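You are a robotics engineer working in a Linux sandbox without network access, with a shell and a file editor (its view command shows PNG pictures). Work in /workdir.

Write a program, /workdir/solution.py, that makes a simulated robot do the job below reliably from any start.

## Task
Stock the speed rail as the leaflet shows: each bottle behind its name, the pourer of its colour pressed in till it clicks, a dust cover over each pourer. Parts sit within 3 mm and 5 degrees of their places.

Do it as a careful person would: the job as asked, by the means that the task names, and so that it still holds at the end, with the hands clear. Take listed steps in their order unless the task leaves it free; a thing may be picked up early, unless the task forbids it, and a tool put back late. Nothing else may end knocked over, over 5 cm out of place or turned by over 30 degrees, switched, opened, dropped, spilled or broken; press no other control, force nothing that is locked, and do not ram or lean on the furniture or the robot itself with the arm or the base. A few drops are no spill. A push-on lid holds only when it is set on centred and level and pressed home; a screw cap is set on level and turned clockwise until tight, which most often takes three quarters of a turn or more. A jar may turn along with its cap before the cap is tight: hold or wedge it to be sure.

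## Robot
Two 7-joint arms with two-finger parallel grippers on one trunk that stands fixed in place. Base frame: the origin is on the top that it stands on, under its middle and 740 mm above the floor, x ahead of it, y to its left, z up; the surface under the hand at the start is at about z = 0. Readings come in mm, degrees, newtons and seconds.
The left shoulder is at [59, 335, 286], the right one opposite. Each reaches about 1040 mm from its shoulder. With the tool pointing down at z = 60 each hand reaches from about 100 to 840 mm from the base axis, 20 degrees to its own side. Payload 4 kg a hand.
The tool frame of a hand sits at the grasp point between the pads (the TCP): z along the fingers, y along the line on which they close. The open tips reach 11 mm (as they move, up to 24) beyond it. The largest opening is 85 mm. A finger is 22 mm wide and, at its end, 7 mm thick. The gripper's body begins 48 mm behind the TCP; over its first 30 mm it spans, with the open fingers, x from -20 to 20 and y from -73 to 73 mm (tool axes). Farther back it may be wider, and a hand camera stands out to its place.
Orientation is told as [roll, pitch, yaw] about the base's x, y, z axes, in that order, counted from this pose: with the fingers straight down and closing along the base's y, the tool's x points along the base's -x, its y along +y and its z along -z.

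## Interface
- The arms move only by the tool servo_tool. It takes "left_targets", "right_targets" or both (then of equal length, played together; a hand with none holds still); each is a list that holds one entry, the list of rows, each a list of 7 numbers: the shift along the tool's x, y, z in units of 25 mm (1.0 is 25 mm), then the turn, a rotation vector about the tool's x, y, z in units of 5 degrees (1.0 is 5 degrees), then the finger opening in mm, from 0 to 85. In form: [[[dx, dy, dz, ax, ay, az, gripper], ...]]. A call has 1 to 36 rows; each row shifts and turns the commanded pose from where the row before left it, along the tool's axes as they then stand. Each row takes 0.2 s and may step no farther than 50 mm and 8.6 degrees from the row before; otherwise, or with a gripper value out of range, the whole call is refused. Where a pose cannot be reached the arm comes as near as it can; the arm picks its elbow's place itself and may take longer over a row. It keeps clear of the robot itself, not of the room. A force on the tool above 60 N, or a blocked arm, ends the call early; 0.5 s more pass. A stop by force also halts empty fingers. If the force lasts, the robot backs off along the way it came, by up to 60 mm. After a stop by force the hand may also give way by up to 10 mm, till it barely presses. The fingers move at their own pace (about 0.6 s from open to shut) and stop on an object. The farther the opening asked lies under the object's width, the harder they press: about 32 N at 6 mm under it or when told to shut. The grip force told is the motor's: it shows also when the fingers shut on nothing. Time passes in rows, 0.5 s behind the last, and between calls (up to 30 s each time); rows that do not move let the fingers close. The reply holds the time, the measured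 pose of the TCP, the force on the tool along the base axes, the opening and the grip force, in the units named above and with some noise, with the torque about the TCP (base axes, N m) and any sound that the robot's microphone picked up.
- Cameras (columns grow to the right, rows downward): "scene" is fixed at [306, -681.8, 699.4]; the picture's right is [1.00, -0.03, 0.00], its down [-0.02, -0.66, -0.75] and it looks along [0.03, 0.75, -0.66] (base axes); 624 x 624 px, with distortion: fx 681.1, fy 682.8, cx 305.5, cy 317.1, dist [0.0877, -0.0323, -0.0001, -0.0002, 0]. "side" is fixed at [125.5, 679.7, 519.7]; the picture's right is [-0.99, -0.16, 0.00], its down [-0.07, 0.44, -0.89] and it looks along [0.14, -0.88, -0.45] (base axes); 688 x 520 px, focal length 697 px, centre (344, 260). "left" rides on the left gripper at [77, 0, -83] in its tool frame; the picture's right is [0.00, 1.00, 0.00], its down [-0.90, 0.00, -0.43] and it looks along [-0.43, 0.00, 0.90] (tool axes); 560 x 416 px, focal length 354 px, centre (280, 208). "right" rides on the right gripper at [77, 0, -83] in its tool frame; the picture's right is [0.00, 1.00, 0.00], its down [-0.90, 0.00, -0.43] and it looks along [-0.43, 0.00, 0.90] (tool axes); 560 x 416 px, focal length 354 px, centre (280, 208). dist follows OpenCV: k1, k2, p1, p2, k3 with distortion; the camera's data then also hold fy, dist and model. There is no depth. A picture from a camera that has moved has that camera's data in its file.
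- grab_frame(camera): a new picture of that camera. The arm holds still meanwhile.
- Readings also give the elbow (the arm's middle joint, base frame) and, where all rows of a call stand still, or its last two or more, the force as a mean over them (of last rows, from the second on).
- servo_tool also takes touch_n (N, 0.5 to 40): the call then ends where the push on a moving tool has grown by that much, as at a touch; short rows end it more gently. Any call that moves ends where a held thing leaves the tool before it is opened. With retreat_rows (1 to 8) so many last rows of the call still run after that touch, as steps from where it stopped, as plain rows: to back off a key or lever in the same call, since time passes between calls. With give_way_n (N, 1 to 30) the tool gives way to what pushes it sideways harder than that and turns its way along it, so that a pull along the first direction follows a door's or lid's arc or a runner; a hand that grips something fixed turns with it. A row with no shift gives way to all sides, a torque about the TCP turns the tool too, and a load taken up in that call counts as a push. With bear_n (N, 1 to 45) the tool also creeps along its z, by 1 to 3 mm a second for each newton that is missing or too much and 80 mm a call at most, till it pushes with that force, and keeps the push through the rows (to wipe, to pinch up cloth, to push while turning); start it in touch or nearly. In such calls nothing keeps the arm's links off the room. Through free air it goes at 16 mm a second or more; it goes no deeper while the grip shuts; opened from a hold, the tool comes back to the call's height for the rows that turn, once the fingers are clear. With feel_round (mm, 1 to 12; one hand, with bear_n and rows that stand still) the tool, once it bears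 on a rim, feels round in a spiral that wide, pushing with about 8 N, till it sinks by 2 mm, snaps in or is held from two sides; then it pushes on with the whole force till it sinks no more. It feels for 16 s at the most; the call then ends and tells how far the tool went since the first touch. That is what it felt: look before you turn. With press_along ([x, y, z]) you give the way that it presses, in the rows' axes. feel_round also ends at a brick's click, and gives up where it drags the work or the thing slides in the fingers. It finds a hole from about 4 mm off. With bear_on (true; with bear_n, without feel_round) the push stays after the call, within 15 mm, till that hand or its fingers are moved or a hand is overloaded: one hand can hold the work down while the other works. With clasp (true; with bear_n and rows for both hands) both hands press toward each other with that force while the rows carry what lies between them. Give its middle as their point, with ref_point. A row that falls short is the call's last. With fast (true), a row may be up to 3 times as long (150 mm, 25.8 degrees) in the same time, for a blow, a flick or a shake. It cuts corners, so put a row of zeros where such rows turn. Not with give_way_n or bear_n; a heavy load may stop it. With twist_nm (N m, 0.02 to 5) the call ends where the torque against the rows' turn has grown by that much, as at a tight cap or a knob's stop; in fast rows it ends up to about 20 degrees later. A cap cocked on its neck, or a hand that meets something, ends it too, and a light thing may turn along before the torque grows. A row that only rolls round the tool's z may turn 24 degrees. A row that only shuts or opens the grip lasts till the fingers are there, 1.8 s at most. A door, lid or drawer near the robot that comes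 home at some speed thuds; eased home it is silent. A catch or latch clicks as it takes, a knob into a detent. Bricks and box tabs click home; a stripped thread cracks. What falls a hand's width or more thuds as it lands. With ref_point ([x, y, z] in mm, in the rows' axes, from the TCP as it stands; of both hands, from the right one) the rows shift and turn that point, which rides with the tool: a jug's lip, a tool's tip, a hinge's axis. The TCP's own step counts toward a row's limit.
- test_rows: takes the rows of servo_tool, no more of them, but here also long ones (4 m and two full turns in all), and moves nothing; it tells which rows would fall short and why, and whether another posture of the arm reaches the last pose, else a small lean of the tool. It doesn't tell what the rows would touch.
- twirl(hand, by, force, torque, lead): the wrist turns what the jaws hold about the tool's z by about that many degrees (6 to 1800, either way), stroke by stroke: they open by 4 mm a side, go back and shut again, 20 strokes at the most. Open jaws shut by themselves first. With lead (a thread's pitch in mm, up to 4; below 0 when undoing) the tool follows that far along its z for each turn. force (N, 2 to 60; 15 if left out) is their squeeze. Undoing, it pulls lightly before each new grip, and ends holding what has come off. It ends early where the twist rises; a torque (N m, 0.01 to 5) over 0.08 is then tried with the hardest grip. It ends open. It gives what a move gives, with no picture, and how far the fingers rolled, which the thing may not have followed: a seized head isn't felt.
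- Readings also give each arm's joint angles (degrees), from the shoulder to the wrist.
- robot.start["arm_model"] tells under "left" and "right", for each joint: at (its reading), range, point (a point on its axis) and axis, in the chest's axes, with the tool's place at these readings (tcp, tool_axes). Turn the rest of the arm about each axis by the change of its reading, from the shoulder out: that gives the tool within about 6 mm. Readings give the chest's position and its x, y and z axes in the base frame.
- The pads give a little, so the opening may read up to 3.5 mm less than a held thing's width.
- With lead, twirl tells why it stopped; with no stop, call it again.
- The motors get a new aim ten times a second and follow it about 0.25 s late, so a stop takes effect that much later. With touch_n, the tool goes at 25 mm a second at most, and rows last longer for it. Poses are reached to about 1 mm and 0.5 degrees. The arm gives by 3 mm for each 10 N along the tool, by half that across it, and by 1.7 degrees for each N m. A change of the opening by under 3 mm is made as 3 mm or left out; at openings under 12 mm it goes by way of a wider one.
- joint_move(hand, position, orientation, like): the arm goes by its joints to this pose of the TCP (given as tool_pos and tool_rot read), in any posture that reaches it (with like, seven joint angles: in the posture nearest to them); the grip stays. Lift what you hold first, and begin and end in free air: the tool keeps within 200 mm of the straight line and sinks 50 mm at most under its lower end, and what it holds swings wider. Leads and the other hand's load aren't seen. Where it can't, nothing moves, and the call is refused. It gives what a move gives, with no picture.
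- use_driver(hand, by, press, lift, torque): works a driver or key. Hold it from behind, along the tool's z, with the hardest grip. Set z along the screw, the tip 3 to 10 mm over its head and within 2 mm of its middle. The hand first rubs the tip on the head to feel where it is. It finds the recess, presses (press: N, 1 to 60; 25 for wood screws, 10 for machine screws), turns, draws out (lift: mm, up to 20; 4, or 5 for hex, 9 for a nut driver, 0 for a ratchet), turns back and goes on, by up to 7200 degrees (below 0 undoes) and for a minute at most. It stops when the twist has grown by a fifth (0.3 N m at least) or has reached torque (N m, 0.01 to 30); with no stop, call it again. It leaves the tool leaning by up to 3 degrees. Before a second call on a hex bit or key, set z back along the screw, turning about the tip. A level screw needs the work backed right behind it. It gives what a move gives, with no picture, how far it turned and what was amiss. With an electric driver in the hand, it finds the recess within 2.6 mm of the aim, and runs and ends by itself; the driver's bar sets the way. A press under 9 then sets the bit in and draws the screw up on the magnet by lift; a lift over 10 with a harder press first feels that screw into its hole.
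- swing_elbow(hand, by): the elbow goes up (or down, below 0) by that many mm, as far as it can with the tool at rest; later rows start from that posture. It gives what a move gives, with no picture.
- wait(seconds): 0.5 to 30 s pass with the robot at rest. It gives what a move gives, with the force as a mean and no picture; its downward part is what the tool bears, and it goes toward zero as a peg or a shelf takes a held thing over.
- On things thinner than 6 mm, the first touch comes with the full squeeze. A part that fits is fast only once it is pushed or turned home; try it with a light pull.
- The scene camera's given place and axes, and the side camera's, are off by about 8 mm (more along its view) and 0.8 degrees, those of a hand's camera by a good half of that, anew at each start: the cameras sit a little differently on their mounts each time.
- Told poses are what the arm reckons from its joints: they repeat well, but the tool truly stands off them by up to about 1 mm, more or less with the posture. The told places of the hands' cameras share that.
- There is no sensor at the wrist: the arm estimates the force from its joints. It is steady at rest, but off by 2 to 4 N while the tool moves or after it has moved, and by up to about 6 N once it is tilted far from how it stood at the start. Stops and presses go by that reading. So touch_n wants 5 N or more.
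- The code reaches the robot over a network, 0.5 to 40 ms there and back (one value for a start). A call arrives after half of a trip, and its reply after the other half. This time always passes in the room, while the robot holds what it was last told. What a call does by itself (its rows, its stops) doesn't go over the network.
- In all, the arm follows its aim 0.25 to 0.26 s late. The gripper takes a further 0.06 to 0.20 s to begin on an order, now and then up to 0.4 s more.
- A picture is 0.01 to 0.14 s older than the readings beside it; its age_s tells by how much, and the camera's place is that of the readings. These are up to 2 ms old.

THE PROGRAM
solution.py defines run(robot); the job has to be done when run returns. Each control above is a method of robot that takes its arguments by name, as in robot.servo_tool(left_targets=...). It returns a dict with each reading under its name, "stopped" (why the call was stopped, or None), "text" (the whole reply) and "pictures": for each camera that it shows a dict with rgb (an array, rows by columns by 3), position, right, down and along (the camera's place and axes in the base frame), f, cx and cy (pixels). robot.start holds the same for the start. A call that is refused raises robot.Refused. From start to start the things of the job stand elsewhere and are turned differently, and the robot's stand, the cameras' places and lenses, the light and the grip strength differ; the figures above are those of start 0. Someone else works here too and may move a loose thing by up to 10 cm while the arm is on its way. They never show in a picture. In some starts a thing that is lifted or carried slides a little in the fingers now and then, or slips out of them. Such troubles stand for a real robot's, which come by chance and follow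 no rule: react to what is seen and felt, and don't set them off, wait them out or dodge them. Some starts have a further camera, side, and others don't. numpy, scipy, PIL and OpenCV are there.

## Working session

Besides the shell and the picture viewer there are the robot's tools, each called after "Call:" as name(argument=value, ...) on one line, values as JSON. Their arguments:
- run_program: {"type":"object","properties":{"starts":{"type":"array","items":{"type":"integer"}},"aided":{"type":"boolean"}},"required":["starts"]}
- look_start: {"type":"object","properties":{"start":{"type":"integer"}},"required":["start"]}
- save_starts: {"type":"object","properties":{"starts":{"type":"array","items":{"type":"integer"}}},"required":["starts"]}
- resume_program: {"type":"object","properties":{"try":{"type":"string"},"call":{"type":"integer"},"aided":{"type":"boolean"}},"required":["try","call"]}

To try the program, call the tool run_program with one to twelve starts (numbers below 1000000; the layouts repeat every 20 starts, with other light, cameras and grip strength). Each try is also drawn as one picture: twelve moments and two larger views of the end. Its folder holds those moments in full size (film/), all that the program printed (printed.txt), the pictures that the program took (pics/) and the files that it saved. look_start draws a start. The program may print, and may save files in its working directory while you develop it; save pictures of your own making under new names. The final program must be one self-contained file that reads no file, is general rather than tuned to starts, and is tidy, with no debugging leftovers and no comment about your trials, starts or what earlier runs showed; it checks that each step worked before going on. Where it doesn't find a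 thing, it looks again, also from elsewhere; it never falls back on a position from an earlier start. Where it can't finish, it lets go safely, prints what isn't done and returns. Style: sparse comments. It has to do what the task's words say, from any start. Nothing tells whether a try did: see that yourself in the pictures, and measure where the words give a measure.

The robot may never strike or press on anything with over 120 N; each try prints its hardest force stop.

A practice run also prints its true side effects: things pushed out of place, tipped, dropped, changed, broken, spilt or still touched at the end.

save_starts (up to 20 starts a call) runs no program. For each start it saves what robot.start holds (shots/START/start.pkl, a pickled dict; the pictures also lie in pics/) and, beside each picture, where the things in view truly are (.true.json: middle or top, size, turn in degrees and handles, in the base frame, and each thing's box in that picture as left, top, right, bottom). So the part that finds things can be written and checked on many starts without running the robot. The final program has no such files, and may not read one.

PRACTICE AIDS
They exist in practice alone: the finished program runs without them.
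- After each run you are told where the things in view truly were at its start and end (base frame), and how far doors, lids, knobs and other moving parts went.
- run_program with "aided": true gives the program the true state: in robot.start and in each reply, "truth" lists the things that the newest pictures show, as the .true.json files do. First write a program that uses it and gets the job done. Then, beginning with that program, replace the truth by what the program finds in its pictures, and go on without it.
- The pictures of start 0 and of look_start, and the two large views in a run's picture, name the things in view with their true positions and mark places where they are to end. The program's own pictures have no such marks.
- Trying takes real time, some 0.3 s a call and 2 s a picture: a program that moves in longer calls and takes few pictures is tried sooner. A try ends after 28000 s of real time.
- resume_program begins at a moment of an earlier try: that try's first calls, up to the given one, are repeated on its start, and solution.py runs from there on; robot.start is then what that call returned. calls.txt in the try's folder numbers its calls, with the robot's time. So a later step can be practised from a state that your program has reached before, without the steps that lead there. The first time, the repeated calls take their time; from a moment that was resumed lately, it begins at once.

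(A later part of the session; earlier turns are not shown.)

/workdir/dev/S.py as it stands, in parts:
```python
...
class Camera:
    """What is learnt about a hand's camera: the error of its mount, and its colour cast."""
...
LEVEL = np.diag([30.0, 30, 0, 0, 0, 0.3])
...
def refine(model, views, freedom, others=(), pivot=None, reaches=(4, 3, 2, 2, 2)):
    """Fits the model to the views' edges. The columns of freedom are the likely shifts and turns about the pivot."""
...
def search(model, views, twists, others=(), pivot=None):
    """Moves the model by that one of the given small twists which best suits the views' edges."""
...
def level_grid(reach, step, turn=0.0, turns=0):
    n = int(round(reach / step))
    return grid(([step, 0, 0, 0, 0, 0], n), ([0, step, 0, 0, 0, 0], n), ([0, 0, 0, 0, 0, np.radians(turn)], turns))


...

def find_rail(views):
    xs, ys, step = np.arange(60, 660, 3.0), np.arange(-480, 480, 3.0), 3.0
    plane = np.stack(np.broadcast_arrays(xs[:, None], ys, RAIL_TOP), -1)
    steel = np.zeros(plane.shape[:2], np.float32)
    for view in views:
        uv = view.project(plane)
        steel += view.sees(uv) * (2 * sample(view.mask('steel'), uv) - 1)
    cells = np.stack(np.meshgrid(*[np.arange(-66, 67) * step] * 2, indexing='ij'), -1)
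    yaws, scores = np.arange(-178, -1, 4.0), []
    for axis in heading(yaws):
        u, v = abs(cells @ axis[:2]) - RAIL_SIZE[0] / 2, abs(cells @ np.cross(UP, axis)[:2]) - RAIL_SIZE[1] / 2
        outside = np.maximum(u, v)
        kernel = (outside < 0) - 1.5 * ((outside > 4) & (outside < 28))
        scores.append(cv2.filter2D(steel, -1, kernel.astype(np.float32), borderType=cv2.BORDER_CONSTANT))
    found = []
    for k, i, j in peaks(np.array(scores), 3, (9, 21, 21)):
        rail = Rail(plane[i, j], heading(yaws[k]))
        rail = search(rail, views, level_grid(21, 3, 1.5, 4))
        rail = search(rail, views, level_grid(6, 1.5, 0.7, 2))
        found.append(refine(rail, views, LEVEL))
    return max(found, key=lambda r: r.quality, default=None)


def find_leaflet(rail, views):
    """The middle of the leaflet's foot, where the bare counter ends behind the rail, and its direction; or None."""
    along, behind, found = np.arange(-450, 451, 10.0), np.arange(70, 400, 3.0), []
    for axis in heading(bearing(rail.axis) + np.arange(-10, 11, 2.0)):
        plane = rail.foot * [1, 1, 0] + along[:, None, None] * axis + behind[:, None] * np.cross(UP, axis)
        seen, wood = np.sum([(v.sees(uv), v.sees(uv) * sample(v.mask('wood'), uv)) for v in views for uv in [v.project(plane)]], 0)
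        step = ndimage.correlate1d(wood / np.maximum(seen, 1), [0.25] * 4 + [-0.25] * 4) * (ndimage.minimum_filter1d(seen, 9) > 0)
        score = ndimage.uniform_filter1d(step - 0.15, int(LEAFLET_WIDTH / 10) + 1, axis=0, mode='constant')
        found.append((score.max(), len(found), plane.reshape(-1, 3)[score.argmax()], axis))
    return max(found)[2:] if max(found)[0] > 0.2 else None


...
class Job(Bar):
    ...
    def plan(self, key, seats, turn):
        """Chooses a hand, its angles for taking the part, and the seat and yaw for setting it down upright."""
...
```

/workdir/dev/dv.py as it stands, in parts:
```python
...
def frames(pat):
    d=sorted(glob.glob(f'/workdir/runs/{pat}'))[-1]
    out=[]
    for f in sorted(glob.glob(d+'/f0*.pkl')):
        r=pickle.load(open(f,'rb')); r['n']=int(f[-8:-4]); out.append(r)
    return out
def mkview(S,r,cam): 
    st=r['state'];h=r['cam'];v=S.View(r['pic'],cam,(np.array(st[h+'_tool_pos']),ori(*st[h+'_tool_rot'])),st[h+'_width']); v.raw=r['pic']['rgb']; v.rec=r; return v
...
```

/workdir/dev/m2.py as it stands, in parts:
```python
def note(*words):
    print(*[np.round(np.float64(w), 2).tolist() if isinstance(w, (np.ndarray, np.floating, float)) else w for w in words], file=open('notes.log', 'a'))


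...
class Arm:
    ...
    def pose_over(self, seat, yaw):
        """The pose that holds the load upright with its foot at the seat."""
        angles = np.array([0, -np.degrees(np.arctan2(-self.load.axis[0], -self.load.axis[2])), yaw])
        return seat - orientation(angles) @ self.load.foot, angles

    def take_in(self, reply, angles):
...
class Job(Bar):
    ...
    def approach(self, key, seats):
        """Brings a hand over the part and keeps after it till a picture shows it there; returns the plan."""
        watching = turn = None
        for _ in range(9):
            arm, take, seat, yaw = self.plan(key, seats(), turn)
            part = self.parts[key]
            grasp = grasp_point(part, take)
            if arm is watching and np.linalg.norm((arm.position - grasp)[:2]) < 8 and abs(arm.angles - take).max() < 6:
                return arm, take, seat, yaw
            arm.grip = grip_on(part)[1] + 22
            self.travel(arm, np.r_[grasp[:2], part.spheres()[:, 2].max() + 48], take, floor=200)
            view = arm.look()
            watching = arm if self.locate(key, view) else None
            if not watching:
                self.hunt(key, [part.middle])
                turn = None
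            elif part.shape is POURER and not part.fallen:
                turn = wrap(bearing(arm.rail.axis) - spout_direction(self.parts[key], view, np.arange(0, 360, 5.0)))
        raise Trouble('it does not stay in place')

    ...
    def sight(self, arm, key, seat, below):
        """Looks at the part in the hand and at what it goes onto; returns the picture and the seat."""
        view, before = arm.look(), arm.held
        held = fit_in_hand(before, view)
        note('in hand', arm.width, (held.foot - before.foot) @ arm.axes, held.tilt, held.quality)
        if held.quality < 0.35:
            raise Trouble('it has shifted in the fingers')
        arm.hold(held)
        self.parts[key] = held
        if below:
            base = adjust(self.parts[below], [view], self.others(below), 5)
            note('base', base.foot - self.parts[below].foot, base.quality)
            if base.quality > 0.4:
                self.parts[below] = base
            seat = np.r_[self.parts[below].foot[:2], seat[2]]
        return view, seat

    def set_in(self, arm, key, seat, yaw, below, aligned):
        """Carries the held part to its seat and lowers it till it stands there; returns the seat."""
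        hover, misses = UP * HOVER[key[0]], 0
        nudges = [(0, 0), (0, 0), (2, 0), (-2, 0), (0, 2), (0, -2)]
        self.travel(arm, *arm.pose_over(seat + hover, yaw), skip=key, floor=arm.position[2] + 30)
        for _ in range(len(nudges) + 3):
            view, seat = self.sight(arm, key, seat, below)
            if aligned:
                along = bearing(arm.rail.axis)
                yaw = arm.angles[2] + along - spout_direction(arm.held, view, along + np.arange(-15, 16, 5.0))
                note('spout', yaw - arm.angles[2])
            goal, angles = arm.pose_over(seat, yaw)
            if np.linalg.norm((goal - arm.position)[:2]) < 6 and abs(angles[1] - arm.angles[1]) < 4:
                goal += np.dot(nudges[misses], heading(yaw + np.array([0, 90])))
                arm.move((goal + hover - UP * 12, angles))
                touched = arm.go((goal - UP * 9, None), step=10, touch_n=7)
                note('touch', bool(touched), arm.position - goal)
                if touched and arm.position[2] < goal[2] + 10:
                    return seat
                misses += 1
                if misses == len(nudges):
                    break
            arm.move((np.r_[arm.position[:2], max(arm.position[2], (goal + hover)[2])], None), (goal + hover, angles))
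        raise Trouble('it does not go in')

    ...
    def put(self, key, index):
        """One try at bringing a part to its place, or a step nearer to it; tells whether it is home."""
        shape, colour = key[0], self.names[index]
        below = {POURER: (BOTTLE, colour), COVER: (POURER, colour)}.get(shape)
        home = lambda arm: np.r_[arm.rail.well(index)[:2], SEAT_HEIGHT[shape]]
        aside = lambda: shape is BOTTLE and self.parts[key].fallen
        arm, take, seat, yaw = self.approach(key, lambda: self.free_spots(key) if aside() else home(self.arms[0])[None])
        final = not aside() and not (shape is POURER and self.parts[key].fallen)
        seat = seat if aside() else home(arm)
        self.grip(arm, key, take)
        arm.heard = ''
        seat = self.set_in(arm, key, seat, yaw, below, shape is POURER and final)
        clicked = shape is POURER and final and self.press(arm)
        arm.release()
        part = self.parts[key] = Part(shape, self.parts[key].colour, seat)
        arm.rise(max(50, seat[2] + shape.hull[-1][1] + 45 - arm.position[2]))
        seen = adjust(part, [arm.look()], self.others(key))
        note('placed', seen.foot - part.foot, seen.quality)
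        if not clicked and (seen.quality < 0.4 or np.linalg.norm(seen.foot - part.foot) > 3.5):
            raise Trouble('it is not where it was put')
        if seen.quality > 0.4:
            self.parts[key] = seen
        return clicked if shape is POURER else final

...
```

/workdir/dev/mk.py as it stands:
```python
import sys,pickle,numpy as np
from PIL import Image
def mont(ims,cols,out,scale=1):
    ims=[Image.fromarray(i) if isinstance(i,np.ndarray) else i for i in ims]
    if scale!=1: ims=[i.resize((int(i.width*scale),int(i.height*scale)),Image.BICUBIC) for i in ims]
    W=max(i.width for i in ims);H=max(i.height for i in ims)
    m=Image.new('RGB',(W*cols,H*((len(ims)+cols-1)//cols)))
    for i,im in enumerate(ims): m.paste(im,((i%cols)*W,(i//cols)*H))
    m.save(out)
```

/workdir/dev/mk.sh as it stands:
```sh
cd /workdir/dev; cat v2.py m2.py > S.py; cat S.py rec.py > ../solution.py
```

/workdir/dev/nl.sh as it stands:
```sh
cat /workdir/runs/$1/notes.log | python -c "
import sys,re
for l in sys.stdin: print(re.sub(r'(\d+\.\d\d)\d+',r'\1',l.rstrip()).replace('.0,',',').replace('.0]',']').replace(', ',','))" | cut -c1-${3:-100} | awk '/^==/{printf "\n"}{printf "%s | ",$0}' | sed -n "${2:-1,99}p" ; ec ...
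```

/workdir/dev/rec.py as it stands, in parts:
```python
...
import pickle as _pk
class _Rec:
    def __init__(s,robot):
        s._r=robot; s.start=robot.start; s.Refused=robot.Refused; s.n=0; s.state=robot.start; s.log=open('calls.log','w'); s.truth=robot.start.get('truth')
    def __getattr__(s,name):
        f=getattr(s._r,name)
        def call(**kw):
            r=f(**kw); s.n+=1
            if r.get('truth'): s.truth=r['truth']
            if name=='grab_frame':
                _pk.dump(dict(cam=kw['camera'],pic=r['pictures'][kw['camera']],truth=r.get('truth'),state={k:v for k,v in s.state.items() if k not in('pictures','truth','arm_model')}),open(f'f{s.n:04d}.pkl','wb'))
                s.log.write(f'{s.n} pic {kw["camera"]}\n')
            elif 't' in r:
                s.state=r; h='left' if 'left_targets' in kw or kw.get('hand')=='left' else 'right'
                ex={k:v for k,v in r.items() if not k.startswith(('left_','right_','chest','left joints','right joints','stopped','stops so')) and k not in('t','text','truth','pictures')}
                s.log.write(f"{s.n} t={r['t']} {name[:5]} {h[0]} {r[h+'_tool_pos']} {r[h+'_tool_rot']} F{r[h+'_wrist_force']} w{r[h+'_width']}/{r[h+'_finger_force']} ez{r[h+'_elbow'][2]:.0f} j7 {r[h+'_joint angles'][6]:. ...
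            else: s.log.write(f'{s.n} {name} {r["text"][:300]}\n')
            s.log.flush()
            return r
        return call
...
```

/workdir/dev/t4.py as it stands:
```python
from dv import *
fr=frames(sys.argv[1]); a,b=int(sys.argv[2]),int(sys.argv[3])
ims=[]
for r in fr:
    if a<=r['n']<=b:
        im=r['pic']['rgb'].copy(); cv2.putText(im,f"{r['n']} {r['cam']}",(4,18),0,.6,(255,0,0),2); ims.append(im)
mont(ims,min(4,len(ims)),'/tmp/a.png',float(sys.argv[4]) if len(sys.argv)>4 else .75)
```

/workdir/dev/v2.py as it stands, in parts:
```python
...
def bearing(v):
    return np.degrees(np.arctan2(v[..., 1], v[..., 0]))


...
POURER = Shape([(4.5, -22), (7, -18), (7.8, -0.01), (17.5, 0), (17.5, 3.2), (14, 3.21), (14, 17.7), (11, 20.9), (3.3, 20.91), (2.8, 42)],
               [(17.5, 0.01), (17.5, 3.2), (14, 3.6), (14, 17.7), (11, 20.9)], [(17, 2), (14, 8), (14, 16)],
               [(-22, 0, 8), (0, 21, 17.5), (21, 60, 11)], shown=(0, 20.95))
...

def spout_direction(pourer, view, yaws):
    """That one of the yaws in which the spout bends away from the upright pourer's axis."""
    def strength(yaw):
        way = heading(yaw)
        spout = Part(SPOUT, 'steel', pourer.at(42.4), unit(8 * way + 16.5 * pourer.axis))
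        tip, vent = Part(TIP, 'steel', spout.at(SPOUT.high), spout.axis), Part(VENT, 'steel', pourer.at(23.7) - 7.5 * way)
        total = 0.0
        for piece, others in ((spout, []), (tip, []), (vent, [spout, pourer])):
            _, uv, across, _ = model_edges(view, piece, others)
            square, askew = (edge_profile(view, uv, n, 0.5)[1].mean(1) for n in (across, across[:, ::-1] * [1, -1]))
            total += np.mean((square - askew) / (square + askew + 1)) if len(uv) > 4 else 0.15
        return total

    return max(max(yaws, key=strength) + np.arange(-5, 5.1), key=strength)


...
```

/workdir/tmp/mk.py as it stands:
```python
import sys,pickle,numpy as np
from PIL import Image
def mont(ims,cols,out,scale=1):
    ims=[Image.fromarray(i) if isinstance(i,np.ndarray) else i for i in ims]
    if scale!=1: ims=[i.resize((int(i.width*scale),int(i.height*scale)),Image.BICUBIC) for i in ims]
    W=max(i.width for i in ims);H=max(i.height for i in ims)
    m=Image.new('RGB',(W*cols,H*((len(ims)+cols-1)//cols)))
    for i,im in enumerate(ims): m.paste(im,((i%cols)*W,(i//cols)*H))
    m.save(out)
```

```bash
cd /workdir/dev; python - <<'EOF'
s=open('m2.py').read()
s=s.replace('''            if aligned:
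                along = bearing(arm.rail.axis)
                yaw = arm.angles[2] + along - spout_direction(arm.held, view, along + np.arange(-15, 16, 5.0))
                note('spout', yaw - arm.angles[2])
''','')
s=s.replace("def set_in(self, arm, key, seat, yaw, below, aligned):","def set_in(self, arm, key, seat, yaw, below):")
s=s.replace("view, seat = self.sight(arm, key, seat, below)","seat = self.sight(arm, key, seat, below)")
s=s.replace("returns the picture and the seat.","returns the seat.").replace("        return view, seat\n","        return seat\n")
s=s.replace("self.set_in(arm, key, seat, yaw, below, shape is POURER and final)","self.set_in(arm, key, seat, yaw, below)")
s=s.replace("spout_direction(self.parts[key], view, np.arange(0, 360, 5.0))","spout_direction(self.parts[key], view)")
open('m2.py','w').write(s)
s=open('v2.py').read()
s=s.replace('''def spout_direction(pourer, view, yaws):
    """That one of the yaws in which the spout bends away from the upright pourer's axis."""''','''def spout_direction(pourer, view):
    """The yaw in which the spout bends away from the upright pourer's axis."""''')
s=s.replace("max(max(yaws, key=strength) + np.arange(-5, 5.1), key=strength)","max(max(np.arange(0, 360, 4.0), key=strength) + np.arange(-4, 4.1), key=strength)")
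open('v2.py','w').write(s)
EOF
sh mk.sh; grep -n -B6 -A3 "left the" ../runs/010_start32/calls.log | cut -c1-260; cat ev.py; sed -n 20,45p ../runs/012_start32/calls.log | cut -c1-200
```

```text
66-66 t=119.1 servo l [440.9, 240.9, 193.9] [0.3, -0.1, 89.9] F[0.1, -0.6, 1.0] w50.0/0.0 ez636 j7 42  
67-67 pic left
68-68 t=120.1 servo l [440.5, 240.1, 180.7] [0.3, -0.2, 90.0] F[0.0, -0.8, 0.6] w50.0/0.0 ez633 j7 41  
69-69 t=122.4 servo l [440.9, 239.9, 147.9] [0.3, -0.1, 90.0] F[-1.3, 0.0, 0.1] w50.0/0.0 ez620 j7 38  
70-70 t=123.5 servo l [440.9, 240.0, 147.8] [0.3, -0.1, 90.0] F[-0.8, -0.2, 0.4] w26.4/29.0 ez620 j7 38  
71-71 pic left
72:72 t=125.3 servo l [441.0, 239.6, 302.4] [0.0, 0.1, 89.9] F[-0.6, -1.1, 0.1] w0.0/23.3 ez661 j7 49 stopped in row 4 (left hand): the held thing left the tool; the commanded pose is now the  
73-73 pic left
74-74 t=127.9 wait r [329.0, -479.7, 379.5] [0.1, 0.0, -90.0] F[-2.1, -1.1, 0.2] w50.0/0.0 ez707 j7 120  
75-75 pic left
from dv import *
import os
# report slides in hand and things that moved, from the truth in recorded frames
for d in sorted(glob.glob('/workdir/runs/'+sys.argv[1])):
    fr=frames(os.path.basename(d));last=None;pos={};out=[];covers=[]
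    for r in fr:
        if r['cam']=='scene' or not r['truth']:continue
        h=r['cam'];st=r['state'];p=np.array(st[h+'_tool_pos']);R=ori(*st[h+'_tool_rot'])
        T=[t for t in r['truth'] if any(w in t['name'] for w in('bottle','pourer','cover'))]
        held=None
        if st[h+'_finger_force']>10 and st[h+'_width']>5 and T:
            t=min(T,key=lambda t:np.linalg.norm(np.array(t['centre'])+[0,0,70*('bottle' in t['name'])+25*('cover' in t['name'])]-p))
            held=(t['name'],(np.array(t['centre'])-p)@R,t['tilt'],r['n'])
            if last and last[0]==held[0] and (np.linalg.norm(held[1]-last[1])>2.6 or held[2]>2): out.append(f"slide {t['name']} @{r['n']} {(held[1]-last[1]).round(1).tolist()} tilt {held[2]}")
        last=held
        for t in T:
            c=np.array(t['centre'])
            if 'cover' in t['name']:
                if c[2]<40 and all(np.linalg.norm(c-o)>4 for o in covers):
                    covers.append(c)
                    if len(covers)>4: out.append(f"cover at {c.tolist()} tilt {t['tilt']} @{r['n']}")
                continue
            if t['name'] in pos and abs(c[2]-pos[t['name']][2])<2 and np.linalg.norm(c-pos[t['name']])>4: out.append(f"moved {t['name']} @{r['n']} {(c-pos[t['name']]).tolist()}")
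            pos[t['name']]=c
    print(os.path.basename(d),'; '.join(out))
20 pic right
21 t=51.8 servo r [365.2, -42.6, 223.7] [0.1, 0.1, -179.9] F[0.3, -0.7, 0.1] w85.2/0.1 ez671 j7 -59  
22 pic right
23 t=55.3 servo r [366.2, 27.8, 223.5] [-0.3, -0.1, -90.2] F[-1.2, 0.1, -0.5] w85.2/0.1 ez618 j7 12  
24 pic right
25 t=58.9 servo r [281.4, -2.4, 223.8] [0.3, 0.0, 0.0] F[1.5, 0.6, -0.6] w85.2/0.2 ez589 j7 78  
26 t=60.8 swing r [281.0, -2.4, 223.7] [0.1, -0.1, -0.1] F[-0.1, -0.9, -1.6] w85.2/0.0 ez668 j7 102  
27 pic right
28 t=74.6 servo r [482.6, -240.2, 194.9] [0.0, 0.1, -15.0] F[0.1, -2.6, -1.0] w49.2/0.1 ez650 j7 130  
29 pic right
30 t=75.7 servo r [480.9, -239.5, 183.4] [0.0, 0.1, -15.0] F[0.6, -1.9, -2.2] w49.2/0.1 ez648 j7 130  
31 t=77.8 servo r [481.4, -239.9, 146.8] [-0.1, 0.1, -15.0] F[-0.3, -1.0, 0.0] w49.2/0.0 ez636 j7 127  
32 pic right
33 t=79.3 servo r [481.5, -240.0, 146.9] [0.0, 0.1, -15.0] F[-0.2, -1.2, 0.1] w26.4/29.3 ez636 j7 127  
34 t=83.5 servo r [358.3, 111.2, 212.1] [0.3, -0.2, -14.9] F[-0.1, 0.3, -5.7] w26.4/28.8 ez607 j7 89  
35 pic right
36 t=84.5 servo r [360.1, 109.3, 200.3] [-0.5, 0.3, -14.9] F[0.1, -1.1, -4.2] w26.4/28.7 ez601 j7 89  
37 t=87.4 servo r [360.8, 110.0, 151.4] [-0.5, 0.3, -14.9] F[-0.8, -1.4, -1.9] w26.4/29.2 ez586 j7 87 stopped in row 6 (right hand): the force on the tool changed by as much as was asked; the  
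38 t=88.3 servo r [360.9, 110.1, 151.5] [-0.5, 0.3, -14.9] F[-0.9, -1.3, 0.5] w48.0/0.0 ez586 j7 87  
39 t=89.4 servo r [361.1, 110.2, 201.4] [-0.5, 0.3, -14.9] F[-1.7, 0.2, -0.3] w48.0/0.0 ez601 j7 89  
40 pic right
41 t=92.6 servo r [420.8, -313.3, 192.8] [0.1, 0.2, -30.0] F[-1.1, -1.1, -0.8] w48.0/0.1 ez681 j7 130  
42 pic right
43 t=93.7 servo r [421.9, -311.0, 180.9] [0.1, 0.2, -30.0] F[0.4, -0.9, -1.7] w48.0/0.1 ez677 j7 128  
44 t=95.7 servo r [422.2, -311.1, 147.5] [0.1, 0.2, -30.0] F[0.5, -0.8, -0.4] w48.0/0.0 ez668 j7 125  
45 pic right
```

```bash
cd /workdir/dev; python - <<'EOF'
s=open('rec.py').read()
s=s.replace("s.truth=robot.start.get('truth')\n","""s.truth=robot.start.get('truth')
        s.rng=np.random.default_rng(int(abs(robot.start['left_tool_pos'][0])*10)+SEED); s.lastgrip=False
        s.plan={k:int(s.rng.integers(4)) for k in INJECT}; s.count={k:0 for k in ('bottle','pourer','dust cover')}
""")
s=s.replace("            r=f(**kw); s.n+=1\n","""            if name=='servo_tool':
                key='left_targets' if 'left_targets' in kw else 'right_targets'; rows=kw[key][0]; w=s.state[key[:-7]+'width']
                if s.lastgrip and len(rows)>3 and w>5:
                    kind=_cur[0]; s.count[kind]+=1
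                    if s.plan.get(kind)==s.count[kind]-1:
                        k=int(s.rng.uniform(*FRAC)*(len(rows)-2))+1
                        rows=[list(r) for r in rows[:k+2]]+[[0]*7]*3
                        for r in rows[k:k+2]: r[6]=min(w+12,85)
                        kw[key]=[rows]; note('INJECT',k)
                s.lastgrip=len(rows)==1 and rows[0][6]==0
            r=f(**kw); s.n+=1
""")
s=s.replace("class _Rec:","""INJECT=[]; SEED=0; FRAC=(0.05,0.9)
_cur=[None]; _note=note
def note(*w):
    if w[0]=='==': _cur[0]=w[1]
    _note(*w)
class _Rec:""")
open('rec.py','w').write(s)
EOF
cat > mk.sh <<'EOF'
cd /workdir/dev; cat v2.py m2.py > S.py; cat S.py rec.py > ../solution.py
if [ -n "$1" ]; then sed -i "s/^INJECT=\[\]; SEED=0; FRAC=.*/$1/" ../solution.py; fi
EOF
sh mk.sh "INJECT=['bottle','pourer','dust cover']; SEED=0; FRAC=(0.05,0.9)"; grep -n "^INJECT" ../solution.py
```

```text
1261:INJECT=['bottle','pourer','dust cover']; SEED=0; FRAC=(0.05,0.9)
```

Call:
run_program(starts=[21,22,23], aided=true)

```text
start 21: the program crashed; ended at 135 s after 62 calls; force stops 0; side effects: none; picture: runs/013_start21/film.png
truly, at the start (base frame, mm): green house bottle middle [410.0, -321.0, 75.0], turned 22.0 degrees; dust cover middle [422.0, 53.0, 32.0], turned -153.0 degrees; yellow house bottle middle [200.0, 168.0, 75.0], turned -95.0 degrees; dust cover middle [443.0, -36.0, 32.0], turned -96.0 degrees; orange house bottle middle [285.0, -338.0, 75.0], turned 144.0 degrees; dust cover middle [425.0, -109.0, 32.0], turned -95.0 degrees; purple house bottle middle [415.0, 164.0, 75.0], turned -85.0 degrees; dust cover middle [413.0, -223.0, 32.0], turned -75.0 degrees; green pourer middle [171.0, -118.0, 49.0], turned -39.0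 degrees; yellow pourer middle [147.0, 12.0, 49.0], turned 26.0 degrees; orange pourer middle [183.0, -183.0, 49.0], turned 91.0 degrees; purple pourer middle [159.0, -53.0, 49.0], turned 156.0 degrees; leaflet middle [582.0, -64.0, 133.0], turned -88.0 degrees; purple straw middle [365.0, 325.0, 88.0], turned -90.0 degrees; purple straw middle [320.0, 325.0, 88.0], turned -90.0 degrees; purple straw middle [275.0, 325.0, 88.0], turned -90.0 degrees
truly, at the end (base frame, mm): green house bottle middle [309.0, 60.0, 79.0], turned 18.0 degrees; dust cover middle [422.0, 53.0, 32.0], turned -153.0 degrees; yellow house bottle middle [200.0, 168.0, 75.0], turned -95.0 degrees; dust cover middle [443.0, -36.0, 32.0], turned -96.0 degrees; orange house bottle middle [322.0, -45.0, 70.0], turned 175.0 degrees; dust cover middle [425.0, -109.0, 32.0], turned -95.0 degrees; purple house bottle middle [415.0, 164.0, 75.0], turned -85.0 degrees; dust cover middle [413.0, -223.0, 32.0], turned -75.0 degrees; green pourer middle [171.0, -118.0, 49.0], turned -39.0 degrees; yellow pourer middle [147.0, 12.0, 49.0], turned 26.0 degrees; orange pourer middle [183.0, -183.0, 49.0], turned 91.0 degrees; purple pourer middle [159.0, -53.0, 49.0], turned 156.0 degrees; pourer block middle [165.0, -85.0, 15.0], turned -79.0 degrees; leaflet middle [582.0, -64.0, 133.0], turned -88.0 degrees; purple straw middle [275.0, 325.0, 88.0], turned -90.0 degrees; purple straw middle [320.0, 325.0, 88.0], turned -90.0 degrees
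Traceback (most recent call last):
  File "solution.py", line 1299, in run
    _run(_Rec(robot))
    ~~~~^^^^^^^^^^^^^
  File "solution.py", line 1251, in run
    undone = job.work()
  File "solution.py", line 1242, in work
    self.stock((shape, index if shape is COVER else colour), index)
    ~~~~~~~~~~^^^^^^^^^^^^^^^^^^^^^^^^^^^^^^^^^^^^^^^^^^^^^^^^^^^^^
  File "solution.py", line 1218, in stock
    self.hunt(key, lost)
    ~~~~~~~~~^^^^^^^^^^^
  File "solution.py", line 996, in hunt
    centres = [part.middle] * bool(part) + centres
               ^^^^^^^^^^^
AttributeError: 'NoneType' object has no attribute 'middle'

start 22: the program ran to its end; ended at 27 s after 13 calls; force stops 0; side effects: none; picture: runs/013_start22/film.png
truly, at the start (base frame, mm): green house bottle middle [481.0, -227.0, 75.0], turned -118.0 degrees; dust cover middle [457.0, 123.0, 32.0], turned 171.0 degrees; yellow house bottle middle [319.0, 233.0, 75.0], turned -123.0 degrees; dust cover middle [471.0, 16.0, 32.0], turned 131.0 degrees; orange house bottle middle [188.0, -150.0, 75.0], turned -108.0 degrees; dust cover middle [459.0, -66.0, 32.0], turned -74.0 degrees; purple house bottle middle [475.0, 203.0, 75.0], turned -115.0 degrees; dust cover middle [500.0, -156.0, 32.0], turned -87.0 degrees; green pourer middle [207.0, 11.0, 49.0], turned -67.0 degrees; yellow pourer middle [245.0, 137.0, 49.0], turned -2.0 degrees; orange pourer middle [188.0, -53.0, 49.0], turned 63.0 degrees; purple pourer middle [226.0, 74.0, 49.0], turned 128.0 degrees; purple straw middle [415.0, 375.0, 88.0], turned -90.0 degrees; purple straw middle [370.0, 375.0, 88.0], turned -90.0 degrees; purple straw middle [325.0, 375.0, 88.0], turned -90.0 degrees; straw block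 middle [370.0, 375.0, 24.0], turned 0.0 degrees
truly, at the end (base frame, mm): green house bottle middle [481.0, -227.0, 75.0], turned -118.0 degrees; dust cover middle [457.0, 123.0, 32.0], turned 171.0 degrees; yellow house bottle middle [319.0, 233.0, 75.0], turned -123.0 degrees; dust cover middle [471.0, 16.0, 32.0], turned 131.0 degrees; orange house bottle middle [188.0, -150.0, 75.0], turned -108.0 degrees; dust cover middle [459.0, -66.0, 32.0], turned -74.0 degrees; purple house bottle middle [475.0, 203.0, 75.0], turned -115.0 degrees; dust cover middle [500.0, -156.0, 32.0], turned -87.0 degrees; green pourer middle [207.0, 11.0, 49.0], turned -67.0 degrees; yellow pourer middle [245.0, 137.0, 49.0], turned -2.0 degrees; orange pourer middle [188.0, -53.0, 49.0], turned 63.0 degrees; purple pourer middle [226.0, 74.0, 49.0], turned 128.0 degrees; purple straw middle [325.0, 375.0, 88.0], turned -90.0 degrees; purple straw middle [370.0, 375.0, 88.0], turned -90.0 degrees; ice cone middle [300.0, 480.0, 54.0], turned -90.0 degrees; purple straw middle [415.0, 375.0, 88.0], turned -90.0 degrees
Not done: the whole job: the left hand has no free way

start 23: the program crashed; ended at 534 s after 277 calls; force stops 0; side effects: none; picture: runs/013_start23/film.png
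truly, at the start (base frame, mm): green house bottle middle [430.0, -279.0, 75.0], turned -23.0 degrees; dust cover middle [483.0, 135.0, 32.0], turned -120.0 degrees; yellow house bottle middle [201.0, 176.0, 75.0], turned -66.0 degrees; dust cover middle [465.0, 35.0, 32.0], turned -67.0 degrees; orange house bottle middle [283.0, -239.0, 75.0], turned -61.0 degrees; dust cover middle [483.0, -41.0, 32.0], turned 10.0 degrees; purple house bottle middle [416.0, 234.0, 75.0], turned -118.0 degrees; dust cover middle [477.0, -103.0, 32.0], turned -67.0 degrees; green pourer middle [251.0, -43.0, 49.0], turned -50.0 degrees; yellow pourer middle [251.0, 89.0, 49.0], turned 15.0 degrees; orange pourer middle [251.0, -109.0, 49.0], turned 80.0 degrees; purple pourer middle [251.0, 23.0, 49.0], turned 145.0 degrees; purple straw middle [415.0, 375.0, 88.0], turned -90.0 degrees; purple straw middle [370.0, 375.0, 88.0], turned -90.0 degrees; purple straw middle [325.0, 375.0, 88.0], turned -90.0 degrees; straw block middle [370.0, 375.0, 24.0], turned 0.0 degrees
truly, at the end (base frame, mm): green house bottle middle [360.0, 109.0, 79.0], turned -23.0 degrees; dust cover middle [483.0, 135.0, 32.0], turned -120.0 degrees; yellow house bottle middle [358.0, 29.0, 79.0], turned -66.0 degrees; dust cover middle [358.0, 30.0, 189.0], turned 24.0 degrees; orange house bottle middle [360.0, -49.0, 79.0], turned -61.0 degrees; dust cover middle [360.0, -48.0, 189.0], turned 10.0 degrees; purple house bottle middle [360.0, -131.0, 79.0], turned -16.0 degrees; dust cover middle [360.0, -131.0, 189.0], turned -70.0 degrees; green pourer middle [325.0, 331.0, 13.0], turned 108.0 degrees; yellow pourer middle [358.0, 29.0, 173.0], turned -88.0 degrees; orange pourer middle [360.0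, -49.0, 173.0], turned -89.0 degrees; purple pourer middle [360.0, -131.0, 173.0], turned -89.0 degrees; pourer block middle [251.0, -10.0, 15.0], turned -90.0 degrees; purple straw middle [328.0, 380.0, 88.0], turned -93.0 degrees; purple straw middle [373.0, 376.0, 88.0], turned -90.0 degrees; ice cone middle [300.0, 480.0, 54.0], turned -90.0 degrees
Traceback (most recent call last):
  File "solution.py", line 1299, in run
    _run(_Rec(robot))
    ~~~~^^^^^^^^^^^^^
  File "solution.py", line 1251, in run
    undone = job.work()
  File "solution.py", line 1242, in work
    self.stock((shape, index if shape is COVER else colour), index)
    ~~~~~~~~~~^^^^^^^^^^^^^^^^^^^^^^^^^^^^^^^^^^^^^^^^^^^^^^^^^^^^^
  File "solution.py", line 1218, in stock
    self.hunt(key, lost)
    ~~~~~~~~~^^^^^^^^^^^
  File "solution.py", line 996, in hunt
    centres = [part.middle] * bool(part) + centres
               ^^^^^^^^^^^
AttributeError: 'NoneType' object has no attribute 'middle'
```

```bash
cd /workdir/dev; sh nl.sh 013_start21 1,9; cat ../runs/013_start22/notes.log;  cut -c1-150 ../runs/013_start22/calls.log; sh nl.sh 013_start23 5,7; python t4.py 013_start21 53 62
```

```text
rough rail 0.67 | elbow 103.73 | camera [3.4,0.7,1.7] [-2.3,-6.5,3.9] rail [308.9,-61.3,44] -90.07 10 | names 0.93 0.7 | rough rail 0.66 | elbow 78.18 | camera [1.7,-2.9,-5.8] [-1.6,0.9,10] rail [310.1,-58.8,44] -90.17 11 | ['green','yellow','orange','purple'] leaflet [488.61,-73.1,0] [0.03,-1,0] | 
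== bottle green | plan 11.62 right [-0,0,-30] [-0,0,-30] | locate [-0.14,0.73,0] 0.73 | plan 8.52 right [-0,0,-30] [-0,0,-30] | before [0.17,-0.46,0] 0.7 | in hand 27.6 [0.51,0.81,-1.35] 0.42 0.82 | touch True [0.35,0.39,1.25] | placed [-0.02,0.28,0] 0.87 | 
== bottle orange | plan 17.74 right [-0,0,-30] [-0,0,-30] | locate [0.92,0.88,0] 0.91 | plan 17.63 right [-0,0,-30] [-0,0,-30] | before [-0.22,-0.19,0] 0.88 | INJECT 9 | trouble it slipped out of the fingers | spot [326.5,-105.6,75] 0 0 0.09 [321.8,-43.1,70.3] 90 85 0.72 | trouble no hand has room to take it | spot [326.3,-105.2,75] 0 0 0.1 [320.6,-38.4,55.6] 107 87 0.43 | 
rough rail 0.38
1 t=1.2 servo l [402.0, 225.1, 380.0] [0.1, -0.2, 0.0] F[-1.8, -0.1, -1.0] w85.3/0.1 ez657 j7 130  
2 t=6.0 joint l [249.5, 499.8, 379.9] [0.1, 0.0, 90.3] F[-1.1, -0.4, -1.0] w85.3/0.1 ez702 j7 132  
3 t=7.0 servo r [430.7, -160.3, 380.3] [0.0, -0.1, 0.0] F[0.7, 2.0, -0.3] w85.3/0.1 ez686 j7 142  
4 t=9.9 joint r [249.4, -500.0, 379.8] [0.2, 0.0, -90.1] F[1.1, 0.5, -0.5] w85.3/0.0 ez702 j7 132  
5 t=13.7 servo l [298.0, -1.0, 400.3] [-0.4, 0.0, 89.8] F[-0.7, 1.6, 0.5] w85.3/0.1 ez679 j7 18  
6 pic left
7 t=17.3 servo l [400.3, 120.3, 400.1] [-0.1, -0.5, -179.8] F[-2.1, 0.0, -0.1] w85.3/0.0 ez692 j7 -41  
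8 pic left
9 t=20.8 servo l [419.5, 468.0, 223.6] [0.1, 0.3, 179.8] F[-1.8, 0.7, -1.1] w85.3/0.0 ez689 j7 14  
10 pic left
11 t=24.4 servo l [417.4, 398.5, 223.3] [0.0, -0.2, 90.1] F[-0.4, 1.1, -0.5] w85.3/0.0 ez688 j7 86  
12 pic left
13 t=26.7 servo l [250.1, 499.9, 380.0] [0.1, 0.0, 90.1] F[-0.7, 0.0, -1.0] w85.3/0.1 ez702 j7 138  
== bottle purple | plan 10.42 left [0,0,90] [0,0,90] | locate [-0.06,-1.04,0] 0.83 | plan 7.37 left [0,0,90] [0,0,90] | before [0.29,-0.14,0] 0.79 | INJECT 5 | trouble it slipped out of the fingers | spot [433.9,223.3,75] 0 0 0.17 [462.3,275.2,26.6] 90 61 0.84 | spot [455.1,262.2,75] 0 0 0.2 [462.2,274.3,26.1] 90 61 0.81 | plan 25.99 left [0,45.21,61.3] [0,-45,166.3] | locate [-0.1,0.52,0] 0.8 | plan 23.54 left [0,45.21,61.22] [0,-45,166.22] | before [0.26,-0.06,0] 0.65 | in hand 54.0 [0.84,-0.76,-0.04] 0.29 0.97 | touch True [-0.19,-0.2,1.5] | placed [-0.28,-0.72,0] 0.84 | plan 20.03 left [0,0,135] [0,0,135] | locate [-0.02,-0.06,0] 0.87 | plan 16.95 left [0,0,135] [0,0,135] | before [-0.16,0.24,0] 0.84 | in hand 27.2 [0.42,-0.6,-1.18] 0.41 0.91 | touch True [0.49,-0.22,1.69] | placed [-0.26,0.21,0] 0.83 | 
== pourer green | plan 13.01 left [0,0,120] [0,0,120] | locate [-0.29,0.19,0] 0.92 | plan 10.67 left [0,0,120] [0,0,79.18] | before [0.1,0.15,0] 0.75 | INJECT 11 | trouble it slipped out of the fingers | spot [329.5,313.7,40] 0 0 0.39 [334.3,332.7,18.3] 98 -162 0.78 | spot [346.1,66.6,40] 0 0 0.49 [333.8,334.5,12.4] 113 -171 0.73 | trouble no hand has room to take it | spot [340.2,334.1,40] 0 0 0.38 [333.7,334,13.3] 106 -167 0.78 | plan 70.73 right [0,-31.27,13.25] [-0,75,-61.75] | locate [4.76,0.71,0] 0.64 | plan 59.15 right [0,-31.27,13.3] [-0,75,-61.7] | trouble the fingers met something | spot [326,328.9,40] 0 0 0.3 [333.2,334.1,14.4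] 104 -168 0.8 | plan 65.09 right [0,-29.25,12.02] [-0,75,-62.98] | locate [2.36,-0.34,0] 0.73 | plan 55.23 right [0,-29.25,12.14] [-0,75,-62.86] | trouble the fingers met something | elbow 70.24 | spot [339.5,334.5,40] 0 0 0.4 [334,334,12.7] 116 -165 0.74 | trouble no hand has room to take it | spot [339.4,334.7,40] 0 0 0.4 [333.8,333.9,13.5] 107 -167 0.81 | plan 72.08 right [0,-31.74,13.44] [-0,75,-61.56] | locate [3.64,-0.12,0] 0.65 | plan 65.75 right [0,-31.74,11.69] [-0,75,-63.31] | trouble the fingers met something | 
== pourer yellow | plan 12.55 right [-0,0,-120] [-0,0,-120] | locate [1.15,-1.58,0] 0.78 | plan 12.16 right [-0,0,-120] [-0,0,-254.26] | before [-0.15,-0.16,0] 0.73 | in hand 27.6 [0.32,-0.12,0.2] 0.55 0.87 | base [-0.51,-0.13,0] 0.82 | touch True [0.49,1.01,1.19] | press snap | placed [-0.33,-1.01,0] 0.83 | 
```

View /tmp/a.png

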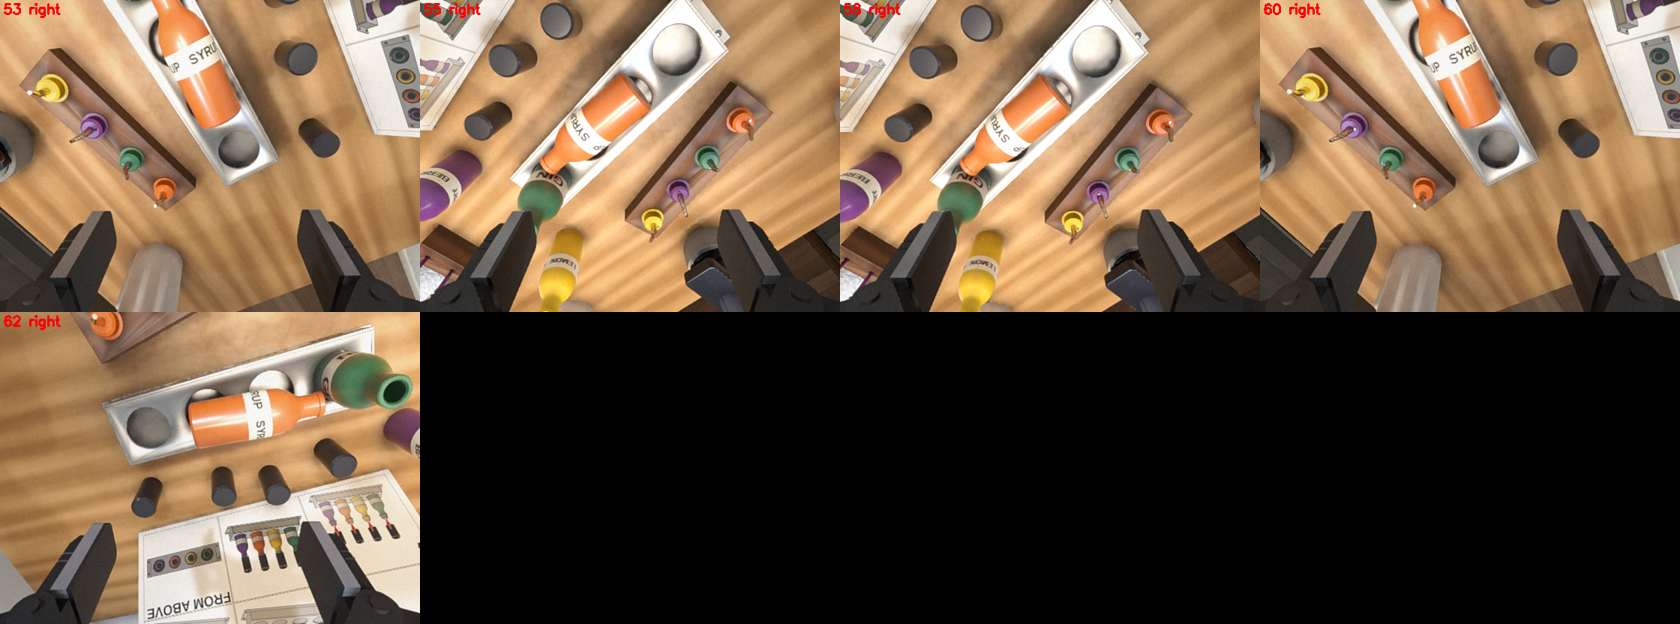

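```bash
cd /workdir/dev; python t4.py 013_start22 1 13 .7; grep -h "rough rail" ../runs/01[1-3]*/notes.log | awk '{printf "%.2f ",$3}'
```

```text
0.45 0.63 0.65 0.64 0.59 0.88 0.53 0.47 0.57 0.91 0.59 0.88 0.45 0.51 0.62 0.60 0.67 0.66 0.38 0.61 0.57 
```

View /tmp/a.png

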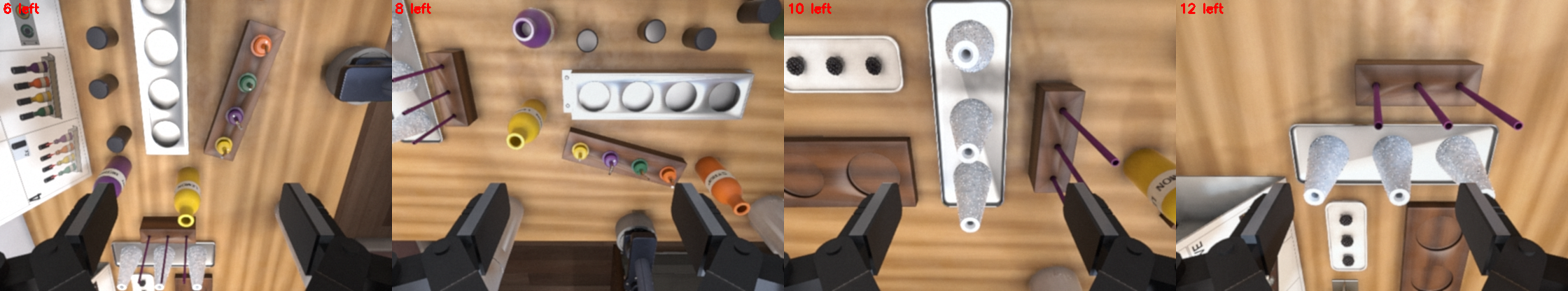

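```bash
cd /workdir/dev; cat > t23.py <<'EOF'
from dv import *
import S,os
from S import *
src=open('v2.py').read();a=src.index('def find_rail');b=src.index('def find_leaflet')
code=src[a:b].replace("found.append(refine(rail, views, LEVEL))","found.append(refine(rail, views, LEVEL));found[-1].c=scores[k][i,j]/(326*84/9*len(views));found[-1].qs=[refine(search(found[-1],[v],level_grid(12,1,1,2)),[v],LEVEL).quality for v in views]").replace("return max(found, key=lambda r: r.quality, default=None)","return found")
exec(code)
for d in sorted(glob.glob('/workdir/runs/01[0-3]*')):
    run=os.path.basename(d);fr=frames(run)
    for h in('left','right'):
        F=[r for r in fr if r['cam']==h][:2]
        if len(F)<2:continue
        cam=Camera();V=[mkview(S,r,cam) for r in F]
        print(run[:3],run[9:],h[0],' | '.join(f"{r.foot[0]:.0f},{r.foot[1]:.0f},{bearing(r.axis):.0f} c{r.c:.2f} q{r.quality:.2f} {r.qs[0]:.2f} {r.qs[1]:.2f}" for r in find_rail(V)))
EOF
python t23.py
```

```text
010 27 l 354,-9,-90 c1.91 q0.60 0.89 0.83 | 423,441,176 c0.80 q0.29 0.47 0.27 | 425,442,-0 c0.79 q0.33 0.46 0.36
010 27 r 360,-10,-90 c1.94 q0.51 0.65 0.55 | 323,-167,-155 c0.49 q0.10 0.13 0.12 | 240,-143,-175 c0.48 q0.20 0.25 0.23
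010 28 l 358,42,-90 c2.08 q0.58 0.83 0.86 | 270,122,-150 c0.58 q0.21 0.22 0.24 | 260,188,-6 c0.49 q0.19 0.21 0.20
010 28 r 362,39,-90 c1.79 q0.79 0.91 0.93 | 323,-70,-14 c0.56 q0.25 0.28 0.28 | 332,-53,-43 c0.55 q0.31 0.35 0.36
010 29 l 318,89,-90 c1.96 q0.50 0.96 0.87 | 263,156,-141 c0.56 q0.23 0.32 0.22 | 238,57,-49 c0.50 q0.27 0.36 0.40
010 29 r 309,100,-89 c1.55 q0.47 0.72 0.55 | 279,-30,-12 c0.58 q0.22 0.22 0.28 | 280,-56,177 c0.56 q0.16 0.17 0.17
010 30 l 361,-9,-90 c1.91 q0.87 0.96 0.83 | 424,438,-180 c0.79 q0.46 0.56 0.40 | 424,438,0 c0.79 q0.46 0.56 0.39
010 30 r 357,-12,-89 c1.98 q0.60 0.91 0.94 | 331,-104,-46 c0.59 q0.25 0.28 0.38 | 321,-146,-161 c0.51 q0.24 0.27 0.31
010 31 l 359,37,-90 c1.93 q0.53 0.82 0.73 | 328,135,-148 c0.58 q0.27 0.35 0.35 | 293,90,-136 c0.58 q0.20 0.22 0.22
010 31 r 360,42,-90 c1.77 q0.63 0.96 0.86 | 305,-62,-7 c0.53 q0.16 0.18 0.13 | 305,-93,175 c0.51 q0.11 0.13 0.17
010 32 l 367,-20,-90 c1.68 q0.54 0.92 0.82 | 415,431,-1 c0.78 q0.38 0.47 0.32 | 415,431,179 c0.77 q0.39 0.47 0.31
010 32 r 366,-3,-90 c1.77 q0.47 0.81 0.57 | 329,-108,-24 c0.61 q0.29 0.36 0.38 | 315,-124,180 c0.58 q0.24 0.28 0.35
010 33 l 358,-6,-90 c1.89 q0.55 0.93 0.84 | 428,444,-180 c0.76 q0.38 0.46 0.36 | 428,444,0 c0.74 q0.39 0.44 0.37
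010 33 r 363,-9,-89 c1.93 q0.43 0.65 0.64 | 318,-127,4 c0.52 q0.15 0.23 0.19 | 326,-132,-171 c0.52 q0.15 0.19 0.20
011 36 l 261,-10,-89 c1.84 q0.45 0.67 0.63 | 327,433,-179 c0.86 q0.33 0.41 0.27 | 303,428,5 c0.85 q0.28 0.31 0.35
011 36 r 256,-15,-90 c1.85 q0.63 0.91 0.97 | 503,-135,-90 c0.99 q0.33 0.37 0.39 | 501,-26,-84 c0.76 q0.28 0.35 0.30
012 24 l 311,91,-90 c2.09 q0.65 0.91 0.90 | 543,130,-86 c0.67 q0.33 0.36 0.16 | 521,34,-97 c0.64 q0.21 0.20 0.20
012 24 r 307,97,-90 c1.62 q0.64 0.75 0.92 | 532,-3,-93 c0.63 q0.26 0.30 0.18 | 267,-21,176 c0.57 q0.21 0.21 0.32
012 28 l 358,42,-90 c2.08 q0.59 0.82 0.85 | 278,109,-142 c0.58 q0.21 0.15 0.25 | 294,154,5 c0.49 q0.16 0.17 0.15
012 28 r 362,39,-90 c1.79 q0.88 0.90 0.94 | 323,-70,-14 c0.56 q0.27 0.27 0.29 | 327,-58,-33 c0.56 q0.33 0.36 0.35
012 32 l 367,-20,-90 c1.68 q0.53 0.92 0.83 | 415,430,-0 c0.78 q0.34 0.39 0.36 | 415,430,-180 c0.77 q0.36 0.41 0.34
012 32 r 366,-2,-90 c1.76 q0.47 0.86 0.62 | 329,-108,-24 c0.60 q0.28 0.35 0.39 | 315,-124,179 c0.58 q0.24 0.29 0.33
012 34 l 355,-58,-90 c1.71 q0.57 0.98 0.77 | 422,389,180 c1.01 q0.40 0.59 0.30 | 422,389,-0 c1.01 q0.41 0.60 0.30
012 34 r 361,-60,-90 c2.11 q0.91 0.90 0.91 | 248,-140,-20 c0.56 q0.28 0.29 0.34 | 322,-172,-12 c0.52 q0.30 0.32 0.33
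012 35 l 357,-61,-89 c1.74 q0.59 0.89 0.76 | 420,402,-176 c1.14 q0.26 0.48 0.25 | 420,402,3 c1.13 q0.26 0.47 0.27
012 35 r 360,-60,-90 c2.09 q0.88 0.86 0.90 | 329,-155,-40 c0.57 q0.31 0.32 0.36 | 320,-177,175 c0.53 q0.32 0.31 0.37
012 38 l 354,-10,-90 c1.90 q0.45 0.70 0.71 | 416,428,0 c0.83 q0.41 0.47 0.35 | 416,428,-180 c0.82 q0.42 0.47 0.35
012 38 r 370,-11,-90 c1.86 q0.51 0.92 0.87 | 338,-131,178 c0.51 q0.16 0.16 0.21 | 253,-104,-13 c0.50 q0.16 0.23 0.26
012 39 l 357,-4,-90 c1.92 q0.62 0.95 0.95 | 420,447,179 c0.79 q0.37 0.47 0.37 | 420,447,-1 c0.78 q0.37 0.47 0.38
012 39 r 363,-15,-90 c1.96 q0.60 0.93 0.90 | 324,-141,-170 c0.55 q0.28 0.26 0.31 | 316,-127,-10 c0.53 q0.23 0.28 0.34
013 21 l 311,-62,-90 c1.70 q0.67 0.96 0.89 | 308,398,-171 c0.97 q0.25 0.31 0.34 | 308,410,5 c0.97 q0.26 0.30 0.26
013 21 r 307,-58,-89 c2.11 q0.66 0.75 0.94 | 525,-96,-88 c0.70 q0.28 0.34 0.48 | 268,-171,-9 c0.60 q0.29 0.29 0.40
013 22 l 361,-9,-87 c1.92 q0.34 0.45 0.49 | 417,428,-180 c0.86 q0.37 0.40 0.33 | 417,428,0 c0.85 q0.38 0.40 0.32
013 23 l 356,-7,-90 c1.91 q0.61 0.95 0.89 | 427,441,-180 c0.76 q0.48 0.56 0.39 | 427,441,0 c0.75 q0.47 0.56 0.38
013 23 r 362,-7,-90 c1.96 q0.57 0.94 0.96 | 346,-106,-48 c0.61 q0.21 0.30 0.36 | 322,-124,176 c0.50 q0.25 0.26 0.33
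```

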